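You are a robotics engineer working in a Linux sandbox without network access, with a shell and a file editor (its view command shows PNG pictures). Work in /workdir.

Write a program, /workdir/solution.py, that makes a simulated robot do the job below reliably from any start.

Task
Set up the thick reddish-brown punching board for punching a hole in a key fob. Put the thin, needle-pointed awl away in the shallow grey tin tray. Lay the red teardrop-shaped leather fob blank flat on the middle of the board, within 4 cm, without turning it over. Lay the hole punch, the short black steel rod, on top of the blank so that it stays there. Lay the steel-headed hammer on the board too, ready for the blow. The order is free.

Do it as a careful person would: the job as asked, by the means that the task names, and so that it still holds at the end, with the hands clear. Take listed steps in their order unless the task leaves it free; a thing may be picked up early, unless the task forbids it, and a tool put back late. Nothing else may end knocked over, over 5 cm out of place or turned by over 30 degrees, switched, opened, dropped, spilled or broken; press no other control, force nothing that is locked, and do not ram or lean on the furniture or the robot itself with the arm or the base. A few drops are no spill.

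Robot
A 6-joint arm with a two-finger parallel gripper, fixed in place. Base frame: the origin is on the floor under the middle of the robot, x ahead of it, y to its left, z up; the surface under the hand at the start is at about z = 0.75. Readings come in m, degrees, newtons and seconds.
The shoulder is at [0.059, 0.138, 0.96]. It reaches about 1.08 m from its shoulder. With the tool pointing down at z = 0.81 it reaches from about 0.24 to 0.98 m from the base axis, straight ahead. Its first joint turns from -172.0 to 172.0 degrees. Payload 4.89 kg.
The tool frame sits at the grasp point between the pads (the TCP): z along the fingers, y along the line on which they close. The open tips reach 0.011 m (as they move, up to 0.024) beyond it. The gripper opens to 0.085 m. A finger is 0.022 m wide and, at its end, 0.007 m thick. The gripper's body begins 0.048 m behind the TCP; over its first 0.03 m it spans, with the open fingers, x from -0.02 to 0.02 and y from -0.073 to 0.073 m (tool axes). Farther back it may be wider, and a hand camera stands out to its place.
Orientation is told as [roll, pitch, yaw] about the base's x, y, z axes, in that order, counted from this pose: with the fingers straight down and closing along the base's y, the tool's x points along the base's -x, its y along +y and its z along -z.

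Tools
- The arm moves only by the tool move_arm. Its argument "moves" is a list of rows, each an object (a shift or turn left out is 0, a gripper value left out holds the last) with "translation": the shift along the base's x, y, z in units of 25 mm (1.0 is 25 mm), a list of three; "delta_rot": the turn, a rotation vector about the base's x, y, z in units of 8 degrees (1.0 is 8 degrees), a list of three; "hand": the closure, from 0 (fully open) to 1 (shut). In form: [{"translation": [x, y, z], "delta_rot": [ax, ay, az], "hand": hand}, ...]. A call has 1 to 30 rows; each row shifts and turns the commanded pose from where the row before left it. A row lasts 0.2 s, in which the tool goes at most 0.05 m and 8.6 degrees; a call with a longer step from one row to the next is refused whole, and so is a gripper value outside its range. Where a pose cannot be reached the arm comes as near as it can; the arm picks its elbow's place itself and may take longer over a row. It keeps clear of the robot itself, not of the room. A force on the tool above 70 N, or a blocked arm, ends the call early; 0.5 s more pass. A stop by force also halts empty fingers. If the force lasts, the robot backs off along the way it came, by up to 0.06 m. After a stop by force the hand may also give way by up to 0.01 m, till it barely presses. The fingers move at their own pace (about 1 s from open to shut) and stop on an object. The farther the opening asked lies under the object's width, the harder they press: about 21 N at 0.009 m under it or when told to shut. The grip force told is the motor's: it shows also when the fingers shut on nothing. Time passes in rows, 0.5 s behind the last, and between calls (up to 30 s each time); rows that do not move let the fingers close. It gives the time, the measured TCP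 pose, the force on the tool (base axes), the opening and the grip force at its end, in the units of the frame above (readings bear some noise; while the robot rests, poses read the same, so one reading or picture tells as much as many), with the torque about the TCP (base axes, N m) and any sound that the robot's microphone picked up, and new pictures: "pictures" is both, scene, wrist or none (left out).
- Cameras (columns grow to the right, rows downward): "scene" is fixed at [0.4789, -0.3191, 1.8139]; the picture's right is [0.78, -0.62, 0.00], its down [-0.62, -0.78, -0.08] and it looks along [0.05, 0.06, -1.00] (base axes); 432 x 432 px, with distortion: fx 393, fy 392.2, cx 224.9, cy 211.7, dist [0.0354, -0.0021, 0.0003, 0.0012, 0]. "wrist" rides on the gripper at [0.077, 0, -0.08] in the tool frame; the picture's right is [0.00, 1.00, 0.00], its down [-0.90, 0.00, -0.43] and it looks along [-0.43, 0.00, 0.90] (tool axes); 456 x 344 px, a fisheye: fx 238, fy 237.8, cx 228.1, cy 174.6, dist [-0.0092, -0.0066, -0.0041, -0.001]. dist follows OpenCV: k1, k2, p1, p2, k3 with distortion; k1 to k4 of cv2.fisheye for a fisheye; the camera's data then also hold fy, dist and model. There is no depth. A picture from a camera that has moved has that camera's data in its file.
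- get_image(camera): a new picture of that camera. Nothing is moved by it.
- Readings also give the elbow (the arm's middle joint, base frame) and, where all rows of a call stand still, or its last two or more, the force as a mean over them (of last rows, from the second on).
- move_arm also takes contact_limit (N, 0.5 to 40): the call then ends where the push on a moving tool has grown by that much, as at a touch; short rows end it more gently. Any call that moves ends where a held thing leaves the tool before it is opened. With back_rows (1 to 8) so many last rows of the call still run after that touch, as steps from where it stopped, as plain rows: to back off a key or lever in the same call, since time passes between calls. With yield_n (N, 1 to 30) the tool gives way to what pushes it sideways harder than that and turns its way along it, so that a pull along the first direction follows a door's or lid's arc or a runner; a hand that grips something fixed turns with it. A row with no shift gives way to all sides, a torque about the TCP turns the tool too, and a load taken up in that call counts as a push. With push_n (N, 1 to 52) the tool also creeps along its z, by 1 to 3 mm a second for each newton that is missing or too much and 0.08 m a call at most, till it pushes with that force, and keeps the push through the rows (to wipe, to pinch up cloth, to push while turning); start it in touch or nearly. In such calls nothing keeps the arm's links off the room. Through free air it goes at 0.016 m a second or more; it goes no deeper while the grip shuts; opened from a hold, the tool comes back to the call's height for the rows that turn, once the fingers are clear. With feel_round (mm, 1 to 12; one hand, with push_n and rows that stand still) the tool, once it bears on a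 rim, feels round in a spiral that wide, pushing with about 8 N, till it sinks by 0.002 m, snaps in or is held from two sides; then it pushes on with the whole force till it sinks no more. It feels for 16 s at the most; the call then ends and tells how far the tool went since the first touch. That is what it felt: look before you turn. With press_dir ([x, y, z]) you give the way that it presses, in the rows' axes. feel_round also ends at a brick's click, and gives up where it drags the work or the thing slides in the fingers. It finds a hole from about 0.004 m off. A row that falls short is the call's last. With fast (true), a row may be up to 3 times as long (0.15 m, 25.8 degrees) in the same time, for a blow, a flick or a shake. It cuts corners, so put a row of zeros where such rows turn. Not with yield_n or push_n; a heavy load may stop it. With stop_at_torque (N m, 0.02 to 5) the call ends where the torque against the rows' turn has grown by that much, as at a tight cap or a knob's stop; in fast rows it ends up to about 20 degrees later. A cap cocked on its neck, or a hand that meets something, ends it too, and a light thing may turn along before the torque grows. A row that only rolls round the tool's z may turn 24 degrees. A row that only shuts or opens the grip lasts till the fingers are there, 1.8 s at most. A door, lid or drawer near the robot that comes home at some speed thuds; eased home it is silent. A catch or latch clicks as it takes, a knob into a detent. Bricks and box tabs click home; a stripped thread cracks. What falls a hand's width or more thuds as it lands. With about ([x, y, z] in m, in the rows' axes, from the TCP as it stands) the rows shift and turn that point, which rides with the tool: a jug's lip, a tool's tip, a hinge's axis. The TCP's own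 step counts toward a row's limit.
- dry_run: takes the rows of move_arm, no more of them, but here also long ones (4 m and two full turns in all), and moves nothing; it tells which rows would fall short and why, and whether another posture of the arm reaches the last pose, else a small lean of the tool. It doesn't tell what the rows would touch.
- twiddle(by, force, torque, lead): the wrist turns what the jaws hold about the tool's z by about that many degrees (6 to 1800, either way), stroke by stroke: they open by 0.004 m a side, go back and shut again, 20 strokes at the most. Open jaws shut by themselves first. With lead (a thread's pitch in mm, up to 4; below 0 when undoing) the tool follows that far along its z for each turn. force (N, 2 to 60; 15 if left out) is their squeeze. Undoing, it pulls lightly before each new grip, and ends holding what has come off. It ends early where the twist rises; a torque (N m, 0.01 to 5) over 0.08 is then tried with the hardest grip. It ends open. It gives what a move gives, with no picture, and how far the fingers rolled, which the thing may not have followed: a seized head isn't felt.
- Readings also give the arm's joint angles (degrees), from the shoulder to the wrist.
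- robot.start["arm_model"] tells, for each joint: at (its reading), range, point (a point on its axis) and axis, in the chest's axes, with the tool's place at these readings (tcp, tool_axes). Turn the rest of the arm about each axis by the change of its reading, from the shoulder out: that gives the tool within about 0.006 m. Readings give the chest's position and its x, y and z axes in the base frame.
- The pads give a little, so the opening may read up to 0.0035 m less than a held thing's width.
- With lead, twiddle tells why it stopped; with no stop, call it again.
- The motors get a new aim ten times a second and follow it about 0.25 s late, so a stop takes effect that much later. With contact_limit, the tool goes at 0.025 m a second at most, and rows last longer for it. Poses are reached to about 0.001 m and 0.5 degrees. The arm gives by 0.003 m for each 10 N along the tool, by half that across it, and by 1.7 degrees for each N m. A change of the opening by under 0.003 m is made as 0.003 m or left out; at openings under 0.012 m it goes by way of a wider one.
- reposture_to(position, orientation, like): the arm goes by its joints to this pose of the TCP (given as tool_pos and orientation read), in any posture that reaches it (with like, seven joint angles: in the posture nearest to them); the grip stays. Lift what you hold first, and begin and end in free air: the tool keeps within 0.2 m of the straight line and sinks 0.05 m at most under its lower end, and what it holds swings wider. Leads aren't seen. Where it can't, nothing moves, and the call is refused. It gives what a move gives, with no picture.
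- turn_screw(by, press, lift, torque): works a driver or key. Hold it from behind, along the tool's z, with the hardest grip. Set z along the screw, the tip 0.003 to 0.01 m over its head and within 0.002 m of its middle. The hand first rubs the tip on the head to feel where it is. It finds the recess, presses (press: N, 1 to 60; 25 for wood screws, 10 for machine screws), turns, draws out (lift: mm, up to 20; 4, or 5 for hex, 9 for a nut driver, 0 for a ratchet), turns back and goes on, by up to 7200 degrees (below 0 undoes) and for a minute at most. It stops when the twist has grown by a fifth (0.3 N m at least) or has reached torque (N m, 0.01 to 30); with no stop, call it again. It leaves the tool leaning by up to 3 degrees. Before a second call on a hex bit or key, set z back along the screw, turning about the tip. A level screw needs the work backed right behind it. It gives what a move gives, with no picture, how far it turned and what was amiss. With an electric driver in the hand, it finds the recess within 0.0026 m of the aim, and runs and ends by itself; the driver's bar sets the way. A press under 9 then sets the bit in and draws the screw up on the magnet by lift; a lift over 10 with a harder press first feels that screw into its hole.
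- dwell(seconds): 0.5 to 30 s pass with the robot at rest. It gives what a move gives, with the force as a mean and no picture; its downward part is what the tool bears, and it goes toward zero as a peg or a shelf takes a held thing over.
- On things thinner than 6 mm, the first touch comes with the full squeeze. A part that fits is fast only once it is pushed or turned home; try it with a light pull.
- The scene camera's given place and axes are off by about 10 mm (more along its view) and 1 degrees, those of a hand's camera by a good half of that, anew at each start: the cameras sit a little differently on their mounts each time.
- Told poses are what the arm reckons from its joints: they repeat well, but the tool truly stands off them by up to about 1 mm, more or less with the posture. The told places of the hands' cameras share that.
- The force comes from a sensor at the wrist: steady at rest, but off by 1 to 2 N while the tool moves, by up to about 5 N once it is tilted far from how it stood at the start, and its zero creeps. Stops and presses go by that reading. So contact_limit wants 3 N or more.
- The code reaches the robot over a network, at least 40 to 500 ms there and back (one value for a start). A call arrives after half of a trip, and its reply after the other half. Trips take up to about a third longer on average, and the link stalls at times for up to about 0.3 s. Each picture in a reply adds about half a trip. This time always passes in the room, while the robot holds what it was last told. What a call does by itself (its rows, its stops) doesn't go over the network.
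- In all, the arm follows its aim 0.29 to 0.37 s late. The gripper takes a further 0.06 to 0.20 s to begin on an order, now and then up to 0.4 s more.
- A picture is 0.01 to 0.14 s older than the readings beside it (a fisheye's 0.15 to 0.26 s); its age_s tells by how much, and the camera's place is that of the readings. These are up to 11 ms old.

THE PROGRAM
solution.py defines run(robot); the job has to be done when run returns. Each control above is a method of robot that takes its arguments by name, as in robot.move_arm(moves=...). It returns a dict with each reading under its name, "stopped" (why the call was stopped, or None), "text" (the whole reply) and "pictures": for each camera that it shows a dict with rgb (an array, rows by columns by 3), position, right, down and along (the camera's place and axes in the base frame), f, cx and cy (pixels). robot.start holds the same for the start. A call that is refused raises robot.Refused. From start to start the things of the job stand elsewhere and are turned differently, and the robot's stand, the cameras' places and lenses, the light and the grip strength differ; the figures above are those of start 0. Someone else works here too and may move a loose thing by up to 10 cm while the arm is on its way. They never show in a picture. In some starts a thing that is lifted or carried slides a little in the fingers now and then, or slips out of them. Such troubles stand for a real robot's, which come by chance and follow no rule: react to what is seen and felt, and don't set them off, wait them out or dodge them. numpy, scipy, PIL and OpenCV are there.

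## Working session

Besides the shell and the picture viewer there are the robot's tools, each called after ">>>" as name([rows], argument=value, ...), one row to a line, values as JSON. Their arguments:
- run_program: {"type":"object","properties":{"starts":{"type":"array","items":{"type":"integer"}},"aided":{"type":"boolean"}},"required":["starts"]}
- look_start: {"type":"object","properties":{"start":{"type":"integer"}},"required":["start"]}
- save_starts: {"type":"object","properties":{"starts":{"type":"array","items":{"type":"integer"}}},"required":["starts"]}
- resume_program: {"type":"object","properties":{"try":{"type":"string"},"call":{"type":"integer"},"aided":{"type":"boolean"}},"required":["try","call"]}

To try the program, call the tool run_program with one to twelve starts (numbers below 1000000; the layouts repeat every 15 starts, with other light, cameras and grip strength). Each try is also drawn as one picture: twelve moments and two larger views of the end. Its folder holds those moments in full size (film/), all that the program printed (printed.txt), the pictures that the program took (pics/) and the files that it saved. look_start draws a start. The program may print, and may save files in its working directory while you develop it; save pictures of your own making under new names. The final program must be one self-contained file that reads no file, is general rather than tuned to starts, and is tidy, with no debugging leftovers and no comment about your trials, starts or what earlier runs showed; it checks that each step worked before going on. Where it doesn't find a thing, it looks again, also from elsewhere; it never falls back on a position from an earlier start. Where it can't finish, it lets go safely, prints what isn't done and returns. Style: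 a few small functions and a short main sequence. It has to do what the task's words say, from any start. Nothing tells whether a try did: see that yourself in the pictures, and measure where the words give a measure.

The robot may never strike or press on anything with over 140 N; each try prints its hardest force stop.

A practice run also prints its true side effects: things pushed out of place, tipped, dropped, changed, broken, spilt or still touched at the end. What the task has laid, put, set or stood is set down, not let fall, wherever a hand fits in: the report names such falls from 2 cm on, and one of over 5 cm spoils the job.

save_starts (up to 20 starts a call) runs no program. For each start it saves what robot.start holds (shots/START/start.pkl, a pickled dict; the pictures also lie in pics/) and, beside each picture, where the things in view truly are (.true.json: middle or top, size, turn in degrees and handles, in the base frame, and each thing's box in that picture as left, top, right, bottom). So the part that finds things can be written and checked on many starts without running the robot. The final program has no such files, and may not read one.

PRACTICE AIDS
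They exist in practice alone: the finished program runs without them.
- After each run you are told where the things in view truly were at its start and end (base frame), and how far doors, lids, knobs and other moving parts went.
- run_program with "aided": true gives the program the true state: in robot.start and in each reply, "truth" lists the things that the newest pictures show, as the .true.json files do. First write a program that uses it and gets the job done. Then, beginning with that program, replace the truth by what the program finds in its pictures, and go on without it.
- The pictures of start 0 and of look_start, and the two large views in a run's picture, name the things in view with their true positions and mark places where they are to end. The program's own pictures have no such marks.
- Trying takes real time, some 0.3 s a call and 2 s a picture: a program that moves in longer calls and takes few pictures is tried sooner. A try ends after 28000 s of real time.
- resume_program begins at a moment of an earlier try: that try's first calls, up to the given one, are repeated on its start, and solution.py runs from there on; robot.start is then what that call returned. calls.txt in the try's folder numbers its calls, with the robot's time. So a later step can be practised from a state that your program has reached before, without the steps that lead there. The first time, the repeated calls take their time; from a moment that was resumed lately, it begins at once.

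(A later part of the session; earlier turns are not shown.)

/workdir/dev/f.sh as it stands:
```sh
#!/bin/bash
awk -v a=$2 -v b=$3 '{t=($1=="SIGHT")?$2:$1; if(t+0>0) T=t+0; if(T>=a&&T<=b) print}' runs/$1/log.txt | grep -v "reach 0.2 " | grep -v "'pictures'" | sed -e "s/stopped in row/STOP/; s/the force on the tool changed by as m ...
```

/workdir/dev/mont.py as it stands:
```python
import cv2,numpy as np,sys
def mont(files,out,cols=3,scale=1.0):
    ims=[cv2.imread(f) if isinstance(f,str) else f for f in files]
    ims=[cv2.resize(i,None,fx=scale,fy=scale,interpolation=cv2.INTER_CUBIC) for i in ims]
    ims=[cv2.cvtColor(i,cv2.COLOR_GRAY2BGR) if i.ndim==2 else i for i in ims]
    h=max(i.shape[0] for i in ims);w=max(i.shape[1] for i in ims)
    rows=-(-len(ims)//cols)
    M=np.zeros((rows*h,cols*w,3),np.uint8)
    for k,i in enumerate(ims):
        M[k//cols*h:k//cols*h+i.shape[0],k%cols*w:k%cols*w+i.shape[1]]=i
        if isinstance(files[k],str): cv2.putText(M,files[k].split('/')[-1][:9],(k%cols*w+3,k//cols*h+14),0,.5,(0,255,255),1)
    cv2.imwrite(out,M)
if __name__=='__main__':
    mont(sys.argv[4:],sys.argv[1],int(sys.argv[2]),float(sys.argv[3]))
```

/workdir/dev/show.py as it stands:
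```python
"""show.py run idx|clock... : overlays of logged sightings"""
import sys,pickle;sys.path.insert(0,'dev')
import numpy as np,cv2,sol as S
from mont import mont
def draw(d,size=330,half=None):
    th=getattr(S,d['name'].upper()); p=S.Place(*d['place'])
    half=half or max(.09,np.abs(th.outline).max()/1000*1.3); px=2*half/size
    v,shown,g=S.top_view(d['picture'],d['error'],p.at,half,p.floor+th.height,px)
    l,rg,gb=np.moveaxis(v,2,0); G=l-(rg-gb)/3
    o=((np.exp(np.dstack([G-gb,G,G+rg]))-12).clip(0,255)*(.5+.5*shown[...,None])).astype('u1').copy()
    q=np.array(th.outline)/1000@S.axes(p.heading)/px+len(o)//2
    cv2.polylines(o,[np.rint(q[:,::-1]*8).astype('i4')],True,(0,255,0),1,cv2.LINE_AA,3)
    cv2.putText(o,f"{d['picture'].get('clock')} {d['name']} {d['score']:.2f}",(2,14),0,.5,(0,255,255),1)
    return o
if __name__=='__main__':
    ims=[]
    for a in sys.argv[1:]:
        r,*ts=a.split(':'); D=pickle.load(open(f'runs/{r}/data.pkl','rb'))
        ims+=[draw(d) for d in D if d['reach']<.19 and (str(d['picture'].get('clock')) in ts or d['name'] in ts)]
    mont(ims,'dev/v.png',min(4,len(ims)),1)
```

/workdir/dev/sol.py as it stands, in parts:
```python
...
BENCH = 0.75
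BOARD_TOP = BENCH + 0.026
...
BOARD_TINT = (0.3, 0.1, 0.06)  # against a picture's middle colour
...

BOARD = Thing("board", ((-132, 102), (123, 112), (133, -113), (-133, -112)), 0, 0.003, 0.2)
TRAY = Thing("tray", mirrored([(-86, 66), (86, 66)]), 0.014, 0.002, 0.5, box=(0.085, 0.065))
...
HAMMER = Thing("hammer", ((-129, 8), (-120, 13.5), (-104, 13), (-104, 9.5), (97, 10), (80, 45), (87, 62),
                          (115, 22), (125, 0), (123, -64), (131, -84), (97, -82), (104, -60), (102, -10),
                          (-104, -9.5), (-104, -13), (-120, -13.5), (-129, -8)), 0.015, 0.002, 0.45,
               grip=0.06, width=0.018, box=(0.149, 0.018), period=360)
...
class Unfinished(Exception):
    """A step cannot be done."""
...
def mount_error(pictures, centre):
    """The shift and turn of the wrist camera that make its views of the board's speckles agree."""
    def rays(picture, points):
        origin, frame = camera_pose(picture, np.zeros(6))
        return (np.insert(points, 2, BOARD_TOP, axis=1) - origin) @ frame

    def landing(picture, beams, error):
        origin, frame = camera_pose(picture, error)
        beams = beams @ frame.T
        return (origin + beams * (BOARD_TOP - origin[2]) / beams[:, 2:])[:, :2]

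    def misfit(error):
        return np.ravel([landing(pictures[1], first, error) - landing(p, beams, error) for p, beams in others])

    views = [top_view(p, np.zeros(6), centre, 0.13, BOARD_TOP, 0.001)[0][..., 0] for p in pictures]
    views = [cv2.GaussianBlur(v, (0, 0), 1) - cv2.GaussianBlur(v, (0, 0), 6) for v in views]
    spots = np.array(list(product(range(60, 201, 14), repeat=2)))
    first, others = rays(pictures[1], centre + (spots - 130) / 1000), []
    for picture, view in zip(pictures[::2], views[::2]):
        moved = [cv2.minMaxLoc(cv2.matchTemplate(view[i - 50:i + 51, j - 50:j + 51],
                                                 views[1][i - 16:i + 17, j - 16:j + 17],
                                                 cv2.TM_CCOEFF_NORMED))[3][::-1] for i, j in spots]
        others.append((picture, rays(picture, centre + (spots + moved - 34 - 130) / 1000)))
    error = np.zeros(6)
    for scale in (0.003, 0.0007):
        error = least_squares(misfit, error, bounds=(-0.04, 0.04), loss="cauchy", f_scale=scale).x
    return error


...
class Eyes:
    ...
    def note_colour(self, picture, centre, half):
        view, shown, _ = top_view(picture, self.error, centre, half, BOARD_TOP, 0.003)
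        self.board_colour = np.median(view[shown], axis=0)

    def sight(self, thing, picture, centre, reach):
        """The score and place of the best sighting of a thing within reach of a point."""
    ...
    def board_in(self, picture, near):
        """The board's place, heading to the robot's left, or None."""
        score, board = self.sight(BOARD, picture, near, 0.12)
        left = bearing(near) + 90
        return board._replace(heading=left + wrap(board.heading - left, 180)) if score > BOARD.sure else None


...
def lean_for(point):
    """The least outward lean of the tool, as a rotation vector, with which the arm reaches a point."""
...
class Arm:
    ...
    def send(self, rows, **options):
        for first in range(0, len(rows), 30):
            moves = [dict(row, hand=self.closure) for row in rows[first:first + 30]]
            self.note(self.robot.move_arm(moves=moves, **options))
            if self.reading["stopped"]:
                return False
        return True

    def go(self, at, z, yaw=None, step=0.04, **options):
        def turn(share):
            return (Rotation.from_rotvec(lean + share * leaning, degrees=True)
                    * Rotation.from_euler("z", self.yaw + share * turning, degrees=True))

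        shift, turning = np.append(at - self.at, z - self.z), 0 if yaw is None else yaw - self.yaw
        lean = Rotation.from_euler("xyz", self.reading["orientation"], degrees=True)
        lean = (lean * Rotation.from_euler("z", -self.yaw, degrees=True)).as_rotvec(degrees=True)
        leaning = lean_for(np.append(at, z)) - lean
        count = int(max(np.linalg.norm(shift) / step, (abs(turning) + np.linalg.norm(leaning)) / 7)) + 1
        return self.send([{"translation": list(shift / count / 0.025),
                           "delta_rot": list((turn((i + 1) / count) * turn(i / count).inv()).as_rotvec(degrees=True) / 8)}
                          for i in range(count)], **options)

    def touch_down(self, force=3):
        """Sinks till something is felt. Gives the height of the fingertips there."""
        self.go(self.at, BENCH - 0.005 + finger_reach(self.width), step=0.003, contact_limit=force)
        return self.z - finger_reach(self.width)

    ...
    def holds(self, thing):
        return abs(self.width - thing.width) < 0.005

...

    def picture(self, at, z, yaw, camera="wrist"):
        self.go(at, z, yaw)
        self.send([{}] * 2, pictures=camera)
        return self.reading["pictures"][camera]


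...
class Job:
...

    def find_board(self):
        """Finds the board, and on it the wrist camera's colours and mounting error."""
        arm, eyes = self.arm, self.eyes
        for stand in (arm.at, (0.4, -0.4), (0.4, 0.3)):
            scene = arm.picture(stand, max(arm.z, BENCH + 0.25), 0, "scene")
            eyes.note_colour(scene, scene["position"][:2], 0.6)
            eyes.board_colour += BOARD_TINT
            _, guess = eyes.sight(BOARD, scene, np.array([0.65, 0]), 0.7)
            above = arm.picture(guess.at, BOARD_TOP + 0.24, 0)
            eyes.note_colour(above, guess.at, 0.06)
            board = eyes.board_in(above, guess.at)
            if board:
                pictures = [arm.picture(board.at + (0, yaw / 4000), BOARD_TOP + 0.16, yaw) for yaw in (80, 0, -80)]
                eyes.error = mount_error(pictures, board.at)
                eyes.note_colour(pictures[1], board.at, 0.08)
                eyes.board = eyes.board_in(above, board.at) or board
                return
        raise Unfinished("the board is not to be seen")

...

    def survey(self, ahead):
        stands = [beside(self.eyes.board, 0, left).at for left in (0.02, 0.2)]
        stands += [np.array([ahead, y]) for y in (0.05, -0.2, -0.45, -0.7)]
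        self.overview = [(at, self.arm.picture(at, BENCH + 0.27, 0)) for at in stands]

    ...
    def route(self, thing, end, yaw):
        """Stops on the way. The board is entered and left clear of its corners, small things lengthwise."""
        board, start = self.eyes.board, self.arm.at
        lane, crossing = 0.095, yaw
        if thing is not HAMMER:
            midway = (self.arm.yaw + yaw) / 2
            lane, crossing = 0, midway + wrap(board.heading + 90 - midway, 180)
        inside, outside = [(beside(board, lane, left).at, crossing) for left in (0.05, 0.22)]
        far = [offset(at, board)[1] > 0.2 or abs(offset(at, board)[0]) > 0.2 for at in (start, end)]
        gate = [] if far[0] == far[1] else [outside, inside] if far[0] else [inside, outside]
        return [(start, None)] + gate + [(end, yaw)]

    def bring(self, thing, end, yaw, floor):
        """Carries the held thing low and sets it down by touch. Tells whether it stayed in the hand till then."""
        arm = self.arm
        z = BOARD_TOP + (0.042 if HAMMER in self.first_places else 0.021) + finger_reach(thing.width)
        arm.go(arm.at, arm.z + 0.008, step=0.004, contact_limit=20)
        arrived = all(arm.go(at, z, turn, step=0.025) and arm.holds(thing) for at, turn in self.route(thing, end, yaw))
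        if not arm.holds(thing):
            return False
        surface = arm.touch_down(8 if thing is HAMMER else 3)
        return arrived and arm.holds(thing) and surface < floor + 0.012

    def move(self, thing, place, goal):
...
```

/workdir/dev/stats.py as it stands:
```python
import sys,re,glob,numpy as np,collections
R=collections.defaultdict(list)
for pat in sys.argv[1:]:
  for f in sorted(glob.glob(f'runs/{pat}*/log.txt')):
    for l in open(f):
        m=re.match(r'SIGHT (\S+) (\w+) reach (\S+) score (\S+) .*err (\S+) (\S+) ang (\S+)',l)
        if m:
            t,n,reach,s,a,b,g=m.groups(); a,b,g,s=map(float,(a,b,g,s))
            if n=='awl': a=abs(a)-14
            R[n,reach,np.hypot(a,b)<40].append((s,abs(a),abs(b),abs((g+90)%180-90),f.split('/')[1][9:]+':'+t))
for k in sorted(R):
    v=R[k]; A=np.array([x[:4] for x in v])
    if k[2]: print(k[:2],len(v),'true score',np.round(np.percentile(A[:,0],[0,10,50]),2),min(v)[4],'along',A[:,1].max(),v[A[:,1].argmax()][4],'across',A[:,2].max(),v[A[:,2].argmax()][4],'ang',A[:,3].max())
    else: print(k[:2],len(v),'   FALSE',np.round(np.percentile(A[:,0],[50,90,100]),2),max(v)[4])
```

View /workdir/runs/016_start68/film.png

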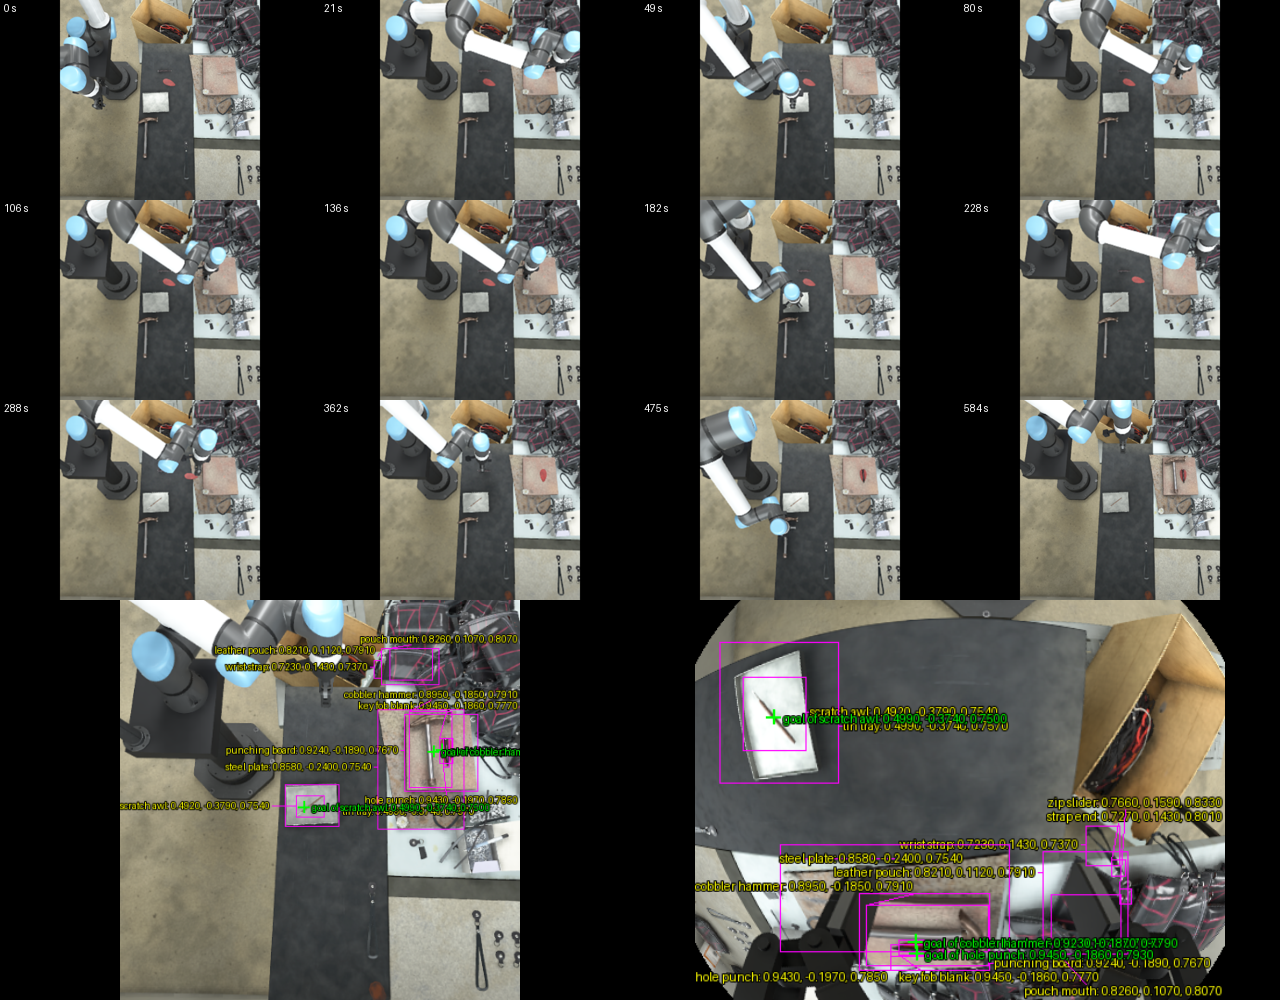

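```bash
cd /workdir && python dev/show.py 016_start68:board && dev/f.sh 016_start68 95 335 | grep -vE "board|tray" | grep -E "SIGHT|STOP|<<|cl20" | cut -c1-135; python dev/stats.py 016
```

```text
SIGHT 97.7 awl reach 0.14 score 0.43 ([0.818, -0.188], 2.0, 0.776) err -19 -0.6 ang 1 z 0.775
    106.1 30 cl3 [0.8182, -0.1882, 0.8] [0.4, 0.2, 2.0] F [-0.4, -0.2, 1.7] w 0.0198 STOP 22: 
<< take True
    109.4 3 cl20 [0.8174, -0.187, 0.8079] [-0.1, 0.1, 2.0] F [-0.8, 0.0, -0.9] w 0.0061  
    110.3 1  [0.8173, -0.1872, 0.8199] [0.0, -0.3, 2.0] F [-0.6, 0.0, -0.7] w 0.0 STOP 1: the held thing left the tool; the commanded p
<< bring False
SIGHT 124.7 awl reach 0.14 score 0.30 ([0.815, -0.186], 2.0, 0.776) err -17 -0.2 ang 1 z 0.774
SIGHT 127.8 awl reach 0.14 score 0.41 ([0.82, -0.185], 2.0, 0.776) err -22 -1.0 ang 1 z 0.774
    136.3 30 cl3 [0.8209, -0.1856, 0.8] [0.1, 0.0, 2.2] F [-0.9, 0.0, 1.7] w 0.0198 STOP 22: 
<< take True
    139.9 3 cl20 [0.8198, -0.1852, 0.807] [0.0, 0.0, 2.2] F [0.0, 0.3, -0.7] w 0.0061  
    150.0 18 cl3 [0.5, -0.3713, 0.7931] [0.1, 0.1, 39.1] F [-0.3, 0.3, 0.5] w 0.0061 STOP 12: 
<< bring False
SIGHT 159.7 awl reach 0.14 score 0.43 ([0.492, -0.376], 40.0, 0.75) err -11 -0.8 ang 1 z 0.754
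SIGHT 163.0 awl reach 0.14 score 0.56 ([0.491, -0.377], 220.0, 0.75) err 10 0.6 ang -179 z 0.754
    172.5 29 cl3 [0.4907, -0.3776, 0.7751] [0.0, 0.0, 39.9] F [-0.5, 0.3, 1.2] w 0.0195 STOP 29: 
<< take True
    176.3 3 cl20 [0.4911, -0.3765, 0.7826] [0.0, 0.0, 39.9] F [-0.1, 0.1, -0.4] w 0.0061  
    182.3 18 cl3 [0.5002, -0.3722, 0.7754] [-0.1, 0.0, 38.9] F [-0.6, 0.0, 0.8] w 0.0061 STOP 18: 
<< bring True
SIGHT 192.2 awl reach 0.14 score 0.47 ([0.5, -0.371], 40.0, 0.75) err -11 -0.7 ang 1 z 0.754
<< lay True
SIGHT 204.0 blank reach 0.14 score 0.85 ([0.587, -0.236], 338.0, 0.75) err -1 0.6 ang 0 z 0.752
SIGHT 206.7 blank reach 0.14 score 0.85 ([0.585, -0.235], 338.0, 0.75) err 1 -0.0 ang 0 z 0.752
    216.1 31 cl3 [0.5746, -0.2301, 0.7695] [0.0, 0.1, -21.9] F [-0.8, -0.1, 1.3] w 0.0579 STOP 30: 
<< take True
    219.8 3 cl20 [0.5736, -0.2299, 0.7785] [0.2, 0.1, -22.4] F [-0.1, 0.4, 0.2] w 0.0435  
    222.4 7  [0.6789, -0.1994, 0.8185] [-0.3, -0.2, -5.7] F [-0.9, -0.4, 0.3] w 0.032 STOP 6: the held thing left the tool; the command
<< bring False
SIGHT 232.6 blank reach 0.14 score 0.84 ([0.647, -0.216], 348.0, 0.75) err 1 -0.3 ang 2 z 0.752
SIGHT 235.4 blank reach 0.14 score 0.84 ([0.648, -0.216], 348.0, 0.75) err 0 0.2 ang 2 z 0.752
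    244.7 31 cl3 [0.6364, -0.2139, 0.7695] [0.1, 0.1, -12.1] F [-0.7, 0.2, 0.9] w 0.0582 STOP 30: 
<< take True
    248.2 3 cl20 [0.6351, -0.213, 0.7797] [0.1, 0.1, -12.1] F [-0.2, 0.1, -0.6] w 0.0435  
    251.4 7  [0.7243, -0.1888, 0.819] [0.0, -0.3, 0.0] F [-0.5, 0.0, 0.5] w 0.0323 STOP 1: the held thing left the tool; the commanded 
<< bring False
SIGHT 261.4 blank reach 0.14 score 0.83 ([0.735, -0.189], 358.0, 0.75) err -2 -0.3 ang 1 z 0.758
SIGHT 264.1 blank reach 0.14 score 0.79 ([0.736, -0.188], 358.0, 0.75) err -3 -0.7 ang 1 z 0.758
    273.7 31 cl3 [0.7242, -0.1884, 0.7696] [-0.2, -0.1, -2.0] F [-0.6, -0.1, 0.4] w 0.0579 STOP 30: 
<< take True
    277.3 3 cl20 [0.724, -0.1882, 0.7792] [0.2, -0.1, -2.0] F [-0.2, 0.0, -0.6] w 0.0435  
<< bring False
SIGHT 288.1 blank reach 0.14 score 0.82 ([0.736, -0.189], 354.0, 0.75) err -1 -0.6 ang 3 z 0.758
SIGHT 290.8 blank reach 0.14 score 0.78 ([0.737, -0.189], 352.0, 0.75) err -2 -0.6 ang 1 z 0.758
    299.6 31 cl3 [0.725, -0.1865, 0.7775] [0.0, 0.0, -7.9] F [-0.3, -0.2, 1.1] w 0.0582 STOP 28: 
<< take False
SIGHT 313.4 blank reach 0.14 score 0.84 ([0.736, -0.195], 356.0, 0.75) err -2 -0.4 ang 2 z 0.758
SIGHT 316.1 blank reach 0.14 score 0.78 ([0.737, -0.194], 354.0, 0.75) err -3 -1.4 ang 0 z 0.758
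    325.4 31 cl3 [0.7256, -0.1929, 0.7695] [0.1, 0.1, -6.0] F [-0.7, 0.6, 1.1] w 0.0579 STOP 30: 
<< take True
    329.0 3 cl20 [0.7254, -0.1925, 0.7796] [0.1, 0.0, -6.0] F [-0.4, 0.2, -0.3] w 0.0435  
('awl', '0.14') 56 true score [0.3  0.4  0.53] 68:124.7 along 8.0 68:127.8 across 1.8 61:65.3 ang 56.0
('awl', '0.2') 28    FALSE [0.18 0.27 0.33] 63:35.6
('awl', '0.2') 8 true score [0.17 0.28 0.4 ] 61:31.6 along 26.0 61:31.6 across 3.1 61:31.6 ang 3.0
('blank', '0.14') 105 true score [0.59 0.68 0.81] 62:1061.6 along 15.0 55:206.7 across 2.4 68:572.1 ang 5.0
('blank', '0.2') 30    FALSE [0.18 0.24 0.26] 68:33.0
('blank', '0.2') 12 true score [0.17 0.38 0.67] 58:29.4 along 27.0 58:29.4 across 10.9 58:29.4 ang 45.0
('board', '0.12') 54 true score [0.21 0.33 0.43] 62:772.8 along 22.0 62:772.8 across 26.0 62:10.4 ang 88.0
('board', '0.7') 1    FALSE [0.47 0.47 0.47] 62:2.7
('board', '0.7') 5 true score [0.52 0.53 0.56] 61:2.3 along 18.0 63:2.4 across 23.0 68:1.9 ang 2.0
('hammer', '0.14') 54 true score [0.58 0.61 0.65] 62:1159.3 along 15.0 61:568.0 across 16.0 55:412.7 ang 6.0
('hammer', '0.2') 26    FALSE [0.45 0.56 0.61] 55:26.5
('hammer', '0.2') 10 true score [0.73 0.75 0.79] 58:43.1 along 9.0 63:43.4 across 5.0 55:39.8 ang 2.0
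('punch', '0.14') 65 true score [0.37 0.38 0.48] 62:585.7 along 19.0 58:499.6 across 3.4 63:418.4 ang 32.0
('punch', '0.2') 20    FALSE [0.23 0.25 0.31] 58:43.1
('punch', '0.2') 16 true score [0.22 0.25 0.43] 62:36.8 along 22.0 68:33.0 across 5.0 55:29.5 ang 8.0
('tray', '0.14') 35 true score [0.74 0.76 0.87] 61:639.6 along 5.0 63:53.7 across 4.0 61:100.5 ang 3.0
('tray', '0.2') 26    FALSE [0.37 0.43 0.47] 55:33.1
('tray', '0.2') 10 true score [0.73 0.78 0.9 ] 63:47.2 along 5.0 58:36.2 across 5.7 63:43.4 ang 2.0
```

View /workdir/dev/v.png

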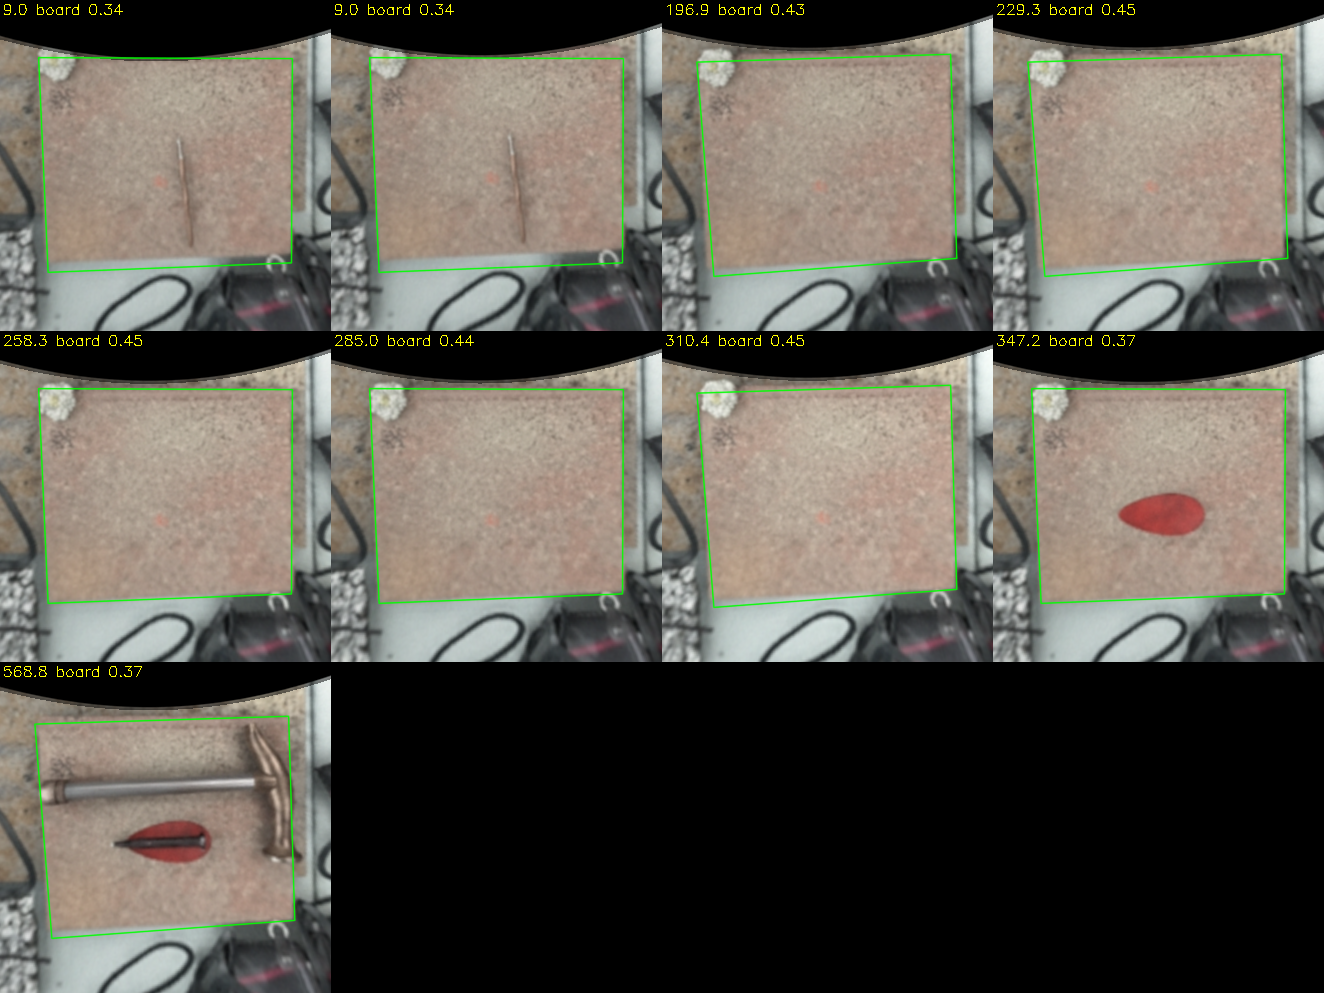

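```bash
cd /workdir && grep -E "SIGHT.* board" runs/016_start62/log.txt | cut -c1-120; python dev/show.py 016_start62:10.4:772.8 015_start58:xx 016_start62:846.0; dev/f.sh 016_start62 765 1110 | grep -vE "board|tray" | grep -E "SIGHT|STOP|<<|>> shove|push" | cut -c1-125 | head -50
```

```text
SIGHT 2.7 board reach 0.7 score 0.47 ([0.965, -0.213], 268.0, 0.776) err -23 -41.8 ang -2 z 0.767
SIGHT 10.4 board reach 0.12 score 0.23 ([0.944, -0.189], 268.0, 0.776) err 1 -20.0 ang -2 z 0.767
SIGHT 10.4 board reach 0.12 score 0.27 ([0.95, -0.186], 90.0, 0.776) err -3 26.0 ang -180 z 0.767
SIGHT 240.5 board reach 0.12 score 0.33 ([0.941, -0.189], 270.0, 0.776) err 0 -17.0 ang 0 z 0.767
SIGHT 283.9 board reach 0.12 score 0.34 ([0.947, -0.186], 90.0, 0.776) err -3 23.0 ang -180 z 0.767
SIGHT 320.9 board reach 0.12 score 0.33 ([0.941, -0.189], 270.0, 0.776) err 0 -17.0 ang 0 z 0.767
SIGHT 367.9 board reach 0.12 score 0.29 ([0.947, -0.186], 90.0, 0.776) err -3 23.0 ang -180 z 0.767
SIGHT 408.3 board reach 0.12 score 0.29 ([0.944, -0.189], 270.0, 0.776) err 0 -20.0 ang 0 z 0.767
SIGHT 772.8 board reach 0.12 score 0.21 ([0.902, -0.201], 358.0, 0.776) err 22 12.8 ang 88 z 0.767
SIGHT 827.5 board reach 0.12 score 0.42 ([0.926, -0.192], 268.0, 0.776) err -3 -2.1 ang -2 z 0.767
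SIGHT 866.5 board reach 0.12 score 0.39 ([0.926, -0.192], 268.0, 0.776) err -3 -2.1 ang -2 z 0.767
SIGHT 905.1 board reach 0.12 score 0.39 ([0.923, -0.192], 268.0, 0.776) err -3 0.9 ang -2 z 0.767
SIGHT 943.8 board reach 0.12 score 0.39 ([0.923, -0.192], 268.0, 0.776) err -3 0.9 ang -2 z 0.767
SIGHT 981.8 board reach 0.12 score 0.39 ([0.923, -0.192], 268.0, 0.776) err -3 0.9 ang -2 z 0.767
SIGHT 1054.3 board reach 0.12 score 0.40 ([0.926, -0.192], 268.0, 0.776) err -3 -2.1 ang -2 z 0.767
SIGHT 1174.1 board reach 0.12 score 0.37 ([0.926, -0.189], 270.0, 0.776) err 0 -2.0 ang 0 z 0.767
SIGHT 766.8 awl reach 0.14 score 0.68 ([0.494, -0.354], 36.0, 0.75) err -13 -0.2 ang -179 z 0.754
<< lay False
SIGHT 776.4 blank reach 0.14 score 0.65 ([0.96, -0.191], 86.0, 0.776) err 3 0.8 ang -4 z 0.777
SIGHT 779.8 punch reach 0.14 score 0.38 ([0.962, -0.18], 92.0, 0.776) err 2 1.1 ang 2 z 0.785
SIGHT 785.9 punch reach 0.14 score 0.46 ([0.961, -0.177], 90.0, 0.776) err -1 0.1 ang 0 z 0.785
    795.3 30 cl3 [0.9612, -0.1824, 0.8038] [-3.3, 1.1, 89.9] F [-0.4, 0.2, 0.9] w 0.026 STOP 20: 
<< take True
    816.8 25 cl3 [0.5467, -0.1531, 0.7769] [-0.2, -0.1, 2.2] F [-0.9, 0.0, -0.8] w 0.0108 STOP 25: 
<< bring True
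SIGHT 831.0 blank reach 0.14 score 0.82 ([0.96, -0.189], 90.0, 0.776) err 1 0.7 ang 0 z 0.778
SIGHT 836.4 punch reach 0.14 score 0.46 ([0.552, -0.153], 2.0, 0.75) err 0 -0.1 ang 1 z 0.756
SIGHT 842.5 blank reach 0.14 score 0.69 ([0.96, -0.188], 88.0, 0.776) err -0 0.6 ang -2 z 0.778
    851.5 31 cl3 [0.9588, -0.1994, 0.7971] [3.7, -1.4, -92.1] F [-1.2, 0.2, 0.7] w 0.0584 STOP 22: 
<< take False
SIGHT 869.9 blank reach 0.14 score 0.82 ([0.967, -0.189], 94.0, 0.776) err 0 0.2 ang -2 z 0.777
SIGHT 875.5 punch reach 0.14 score 0.42 ([0.549, -0.154], 4.0, 0.75) err 3 1.0 ang 3 z 0.756
SIGHT 881.5 blank reach 0.14 score 0.68 ([0.968, -0.189], 94.0, 0.776) err 0 1.0 ang -2 z 0.777
    890.4 31 cl3 [0.9686, -0.201, 0.7987] [5.9, -2.3, -86.5] F [-0.5, -0.5, 0.2] w 0.058 STOP 21: 
<< take False
SIGHT 908.8 blank reach 0.14 score 0.81 ([0.968, -0.189], 94.0, 0.776) err 0 -0.0 ang -1 z 0.777
SIGHT 914.6 punch reach 0.14 score 0.46 ([0.553, -0.153], 2.0, 0.75) err -1 -0.1 ang 1 z 0.756
SIGHT 920.6 blank reach 0.14 score 0.68 ([0.969, -0.189], 94.0, 0.776) err 0 0.8 ang -1 z 0.777
    929.4 31 cl3 [0.9702, -0.2009, 0.7989] [5.9, -2.9, -86.0] F [-0.3, -0.6, 1.1] w 0.058 STOP 21: 
<< take False
SIGHT 947.2 blank reach 0.14 score 0.80 ([0.967, -0.189], 96.0, 0.776) err -0 -0.7 ang 1 z 0.778
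SIGHT 952.8 punch reach 0.14 score 0.45 ([0.55, -0.154], 4.0, 0.75) err 2 1.0 ang 3 z 0.756
SIGHT 958.7 blank reach 0.14 score 0.68 ([0.969, -0.187], 94.0, 0.776) err -1 0.7 ang -1 z 0.778
    967.8 31 cl3 [0.9696, -0.1991, 0.7984] [5.7, -2.1, -86.4] F [-0.5, -0.5, 0.8] w 0.058 STOP 21: 
<< take False
SIGHT 985.3 blank reach 0.14 score 0.81 ([0.975, -0.187], 100.0, 0.776) err -1 -0.3 ang 0 z 0.777
SIGHT 990.9 punch reach 0.14 score 0.45 ([0.549, -0.154], 4.0, 0.75) err 3 1.0 ang 3 z 0.756
<< survey None
SIGHT 1029.4 blank reach 0.14 score 0.82 ([0.975, -0.188], 100.0, 0.776) err 0 -0.0 ang 0 z 0.777
>> shove blank
    1039.2 30 cl3 [1.014, -0.1852, 0.8016] [-6.7, -15.4, 5.7] F [-0.3, -0.3, 0.4] w 0.0 STOP 21: 
    1044.7 21 {'push_n': 2} [0.9556, -0.1893, 0.7998] [-0.9, -1.7, 5.9] F [0.3, -0.1, 0.2] w 0.0  
<< shove None
SIGHT 1057.8 blank reach 0.14 score 0.66 ([0.926, -0.191], 92.0, 0.776) err 0 1.5 ang 4 z 0.777
<< lay True
SIGHT 1061.6 blank reach 0.14 score 0.59 ([0.926, -0.19], 90.0, 0.776) err -1 1.5 ang 2 z 0.777
SIGHT 1067.0 punch reach 0.14 score 0.46 ([0.55, -0.153], 4.0, 0.75) err 2 -0.2 ang 3 z 0.756
SIGHT 1070.7 punch reach 0.14 score 0.47 ([0.55, -0.153], 2.0, 0.75) err 2 0.2 ang 1 z 0.756
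    1082.0 30 cl3 [0.5452, -0.1539, 0.7738] [0.0, 0.0, 2.2] F [-1.4, 0.7, 0.1] w 0.0264 STOP 30: 
<< take True
    1101.4 25 cl3 [0.9256, -0.1851, 0.8102] [0.0, 0.0, 89.9] F [-0.8, 0.2, -0.2] w 0.0108 STOP 13: 
<< bring True
```

View /workdir/dev/v.png

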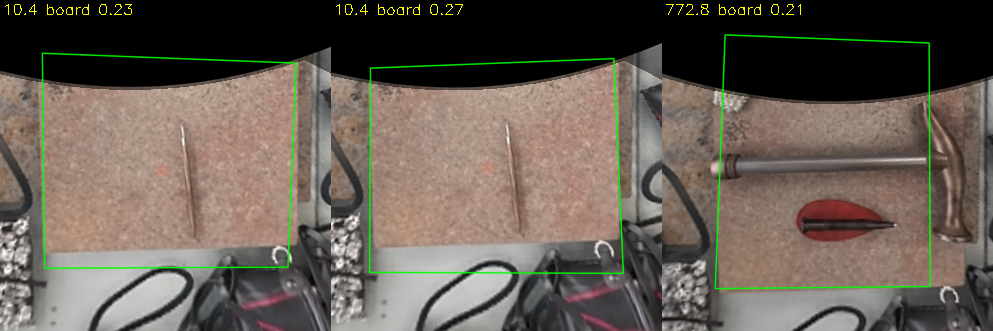

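```bash
cd /workdir && python - <<'EOF'
s=open('dev/sol.py').read()
def rep(a,b):
    global s
    assert s.count(a)==1,(s.count(a),a)
    s=s.replace(a,b)
rep("0, 0.003, 0.2)","0, 0.003, 0.26)")
rep('''    def picture(self, at, z, yaw, camera="wrist"):
        self.go(at, z, yaw)
''','''    def picture(self, at, z, yaw, camera="wrist"):
        """Takes a picture from the height z, standing back from a spot that the tool has to lean toward."""
        roll, pitch, _ = np.radians(lean_for(np.append(at, z)))
        self.go(at + (z - BOARD_TOP) * np.array([pitch, -roll]), z, yaw)
''')
rep('''        return self.send([{"translation": list(shift / count / 0.025),
                           "delta_rot": list((turn((i + 1) / count) * turn(i / count).inv()).as_rotvec(degrees=True) / 8)}
                          for i in range(count)], **options)
''','''        turns = [(turn((i + 1) / count) * turn(i / count).inv()).as_rotvec(degrees=True) for i in range(count)]
        return self.send([{"translation": list(shift / count / 0.025), "delta_rot": list(t / 8)} for t in turns],
                         **options)
''')
a=s.index("    def find_board(self"); b=s.index("    def survey(self")
s=s[:a]+'''    def above(self, board):
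        return self.arm.picture(board.at, BOARD_TOP + 0.25, 0)

    def find_board(self):
        """Finds the board, and on it the wrist camera's colours and mounting error."""
        arm, eyes = self.arm, self.eyes
        for stand in (arm.at, (0.4, -0.4), (0.4, 0.3)):
            scene = arm.picture(stand, max(arm.z, BENCH + 0.25), 0, "scene")
            eyes.note_colour(scene, scene["position"][:2], 0.6)
            eyes.board_colour += BOARD_TINT
            _, guess = eyes.sight(BOARD, scene, np.array([0.65, 0]), 0.7)
            picture = self.above(guess)
            eyes.note_colour(picture, guess.at, 0.06)
            board = eyes.board_in(picture, guess.at)
            if board:
                pictures = [arm.picture(board.at + (0, yaw / 4000), BOARD_TOP + 0.16, yaw) for yaw in (80, -80, 0)]
                eyes.error = mount_error(pictures, board.at)
                eyes.note_colour(pictures[-1], board.at, 0.08)
                eyes.board = eyes.board_in(self.above(board), board.at) or board
                return
        raise Unfinished("the board is not to be seen")

    def check_board(self):
        known = self.eyes.board
        seen = self.eyes.board_in(self.above(known), known.at)
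        if seen and np.linalg.norm(seen.at - known.at) > 0.02:
            self.eyes.board = seen

'''+s[b:]
rep("landing(pictures[1], first, error)","landing(pictures[-1], first, error)")
rep("rays(pictures[1], centre + (spots - 130) / 1000), []","rays(pictures[-1], centre + (spots - 130) / 1000), []")
rep("zip(pictures[::2], views[::2])","zip(pictures[:-1], views)")
rep("views[1][i - 16","views[-1][i - 16")
rep("lane, crossing = 0.095, yaw","lane, crossing = 0.1, yaw")
rep("""        gate = [] if far[0] == far[1] else [outside, inside] if far[0] else [inside, outside]
""","""        if far[0] != far[1]:
            gate = [outside, inside] if far[0] else [inside, outside]
        else:
            gate = [inside] if thing is HAMMER else []
""")
rep("else 0.021)","else 0.018)")
rep("""        surface = arm.touch_down(8 if thing is HAMMER else 3)
        return arrived and arm.holds(thing) and surface < floor + 0.012
""","""        down = any(arm.touch_down(8 if thing is HAMMER else 3) < floor + 0.012 for _ in range(2))
        return arrived and down and arm.holds(thing)
""")
open('dev/sol.py','w').write(s)
EOF
cat dev/sol.py dev/hooks.py > solution.py && python -c "import solution"; rm -f log.txt; awk 'length>120' dev/sol.py
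```

```text
(no output)
```

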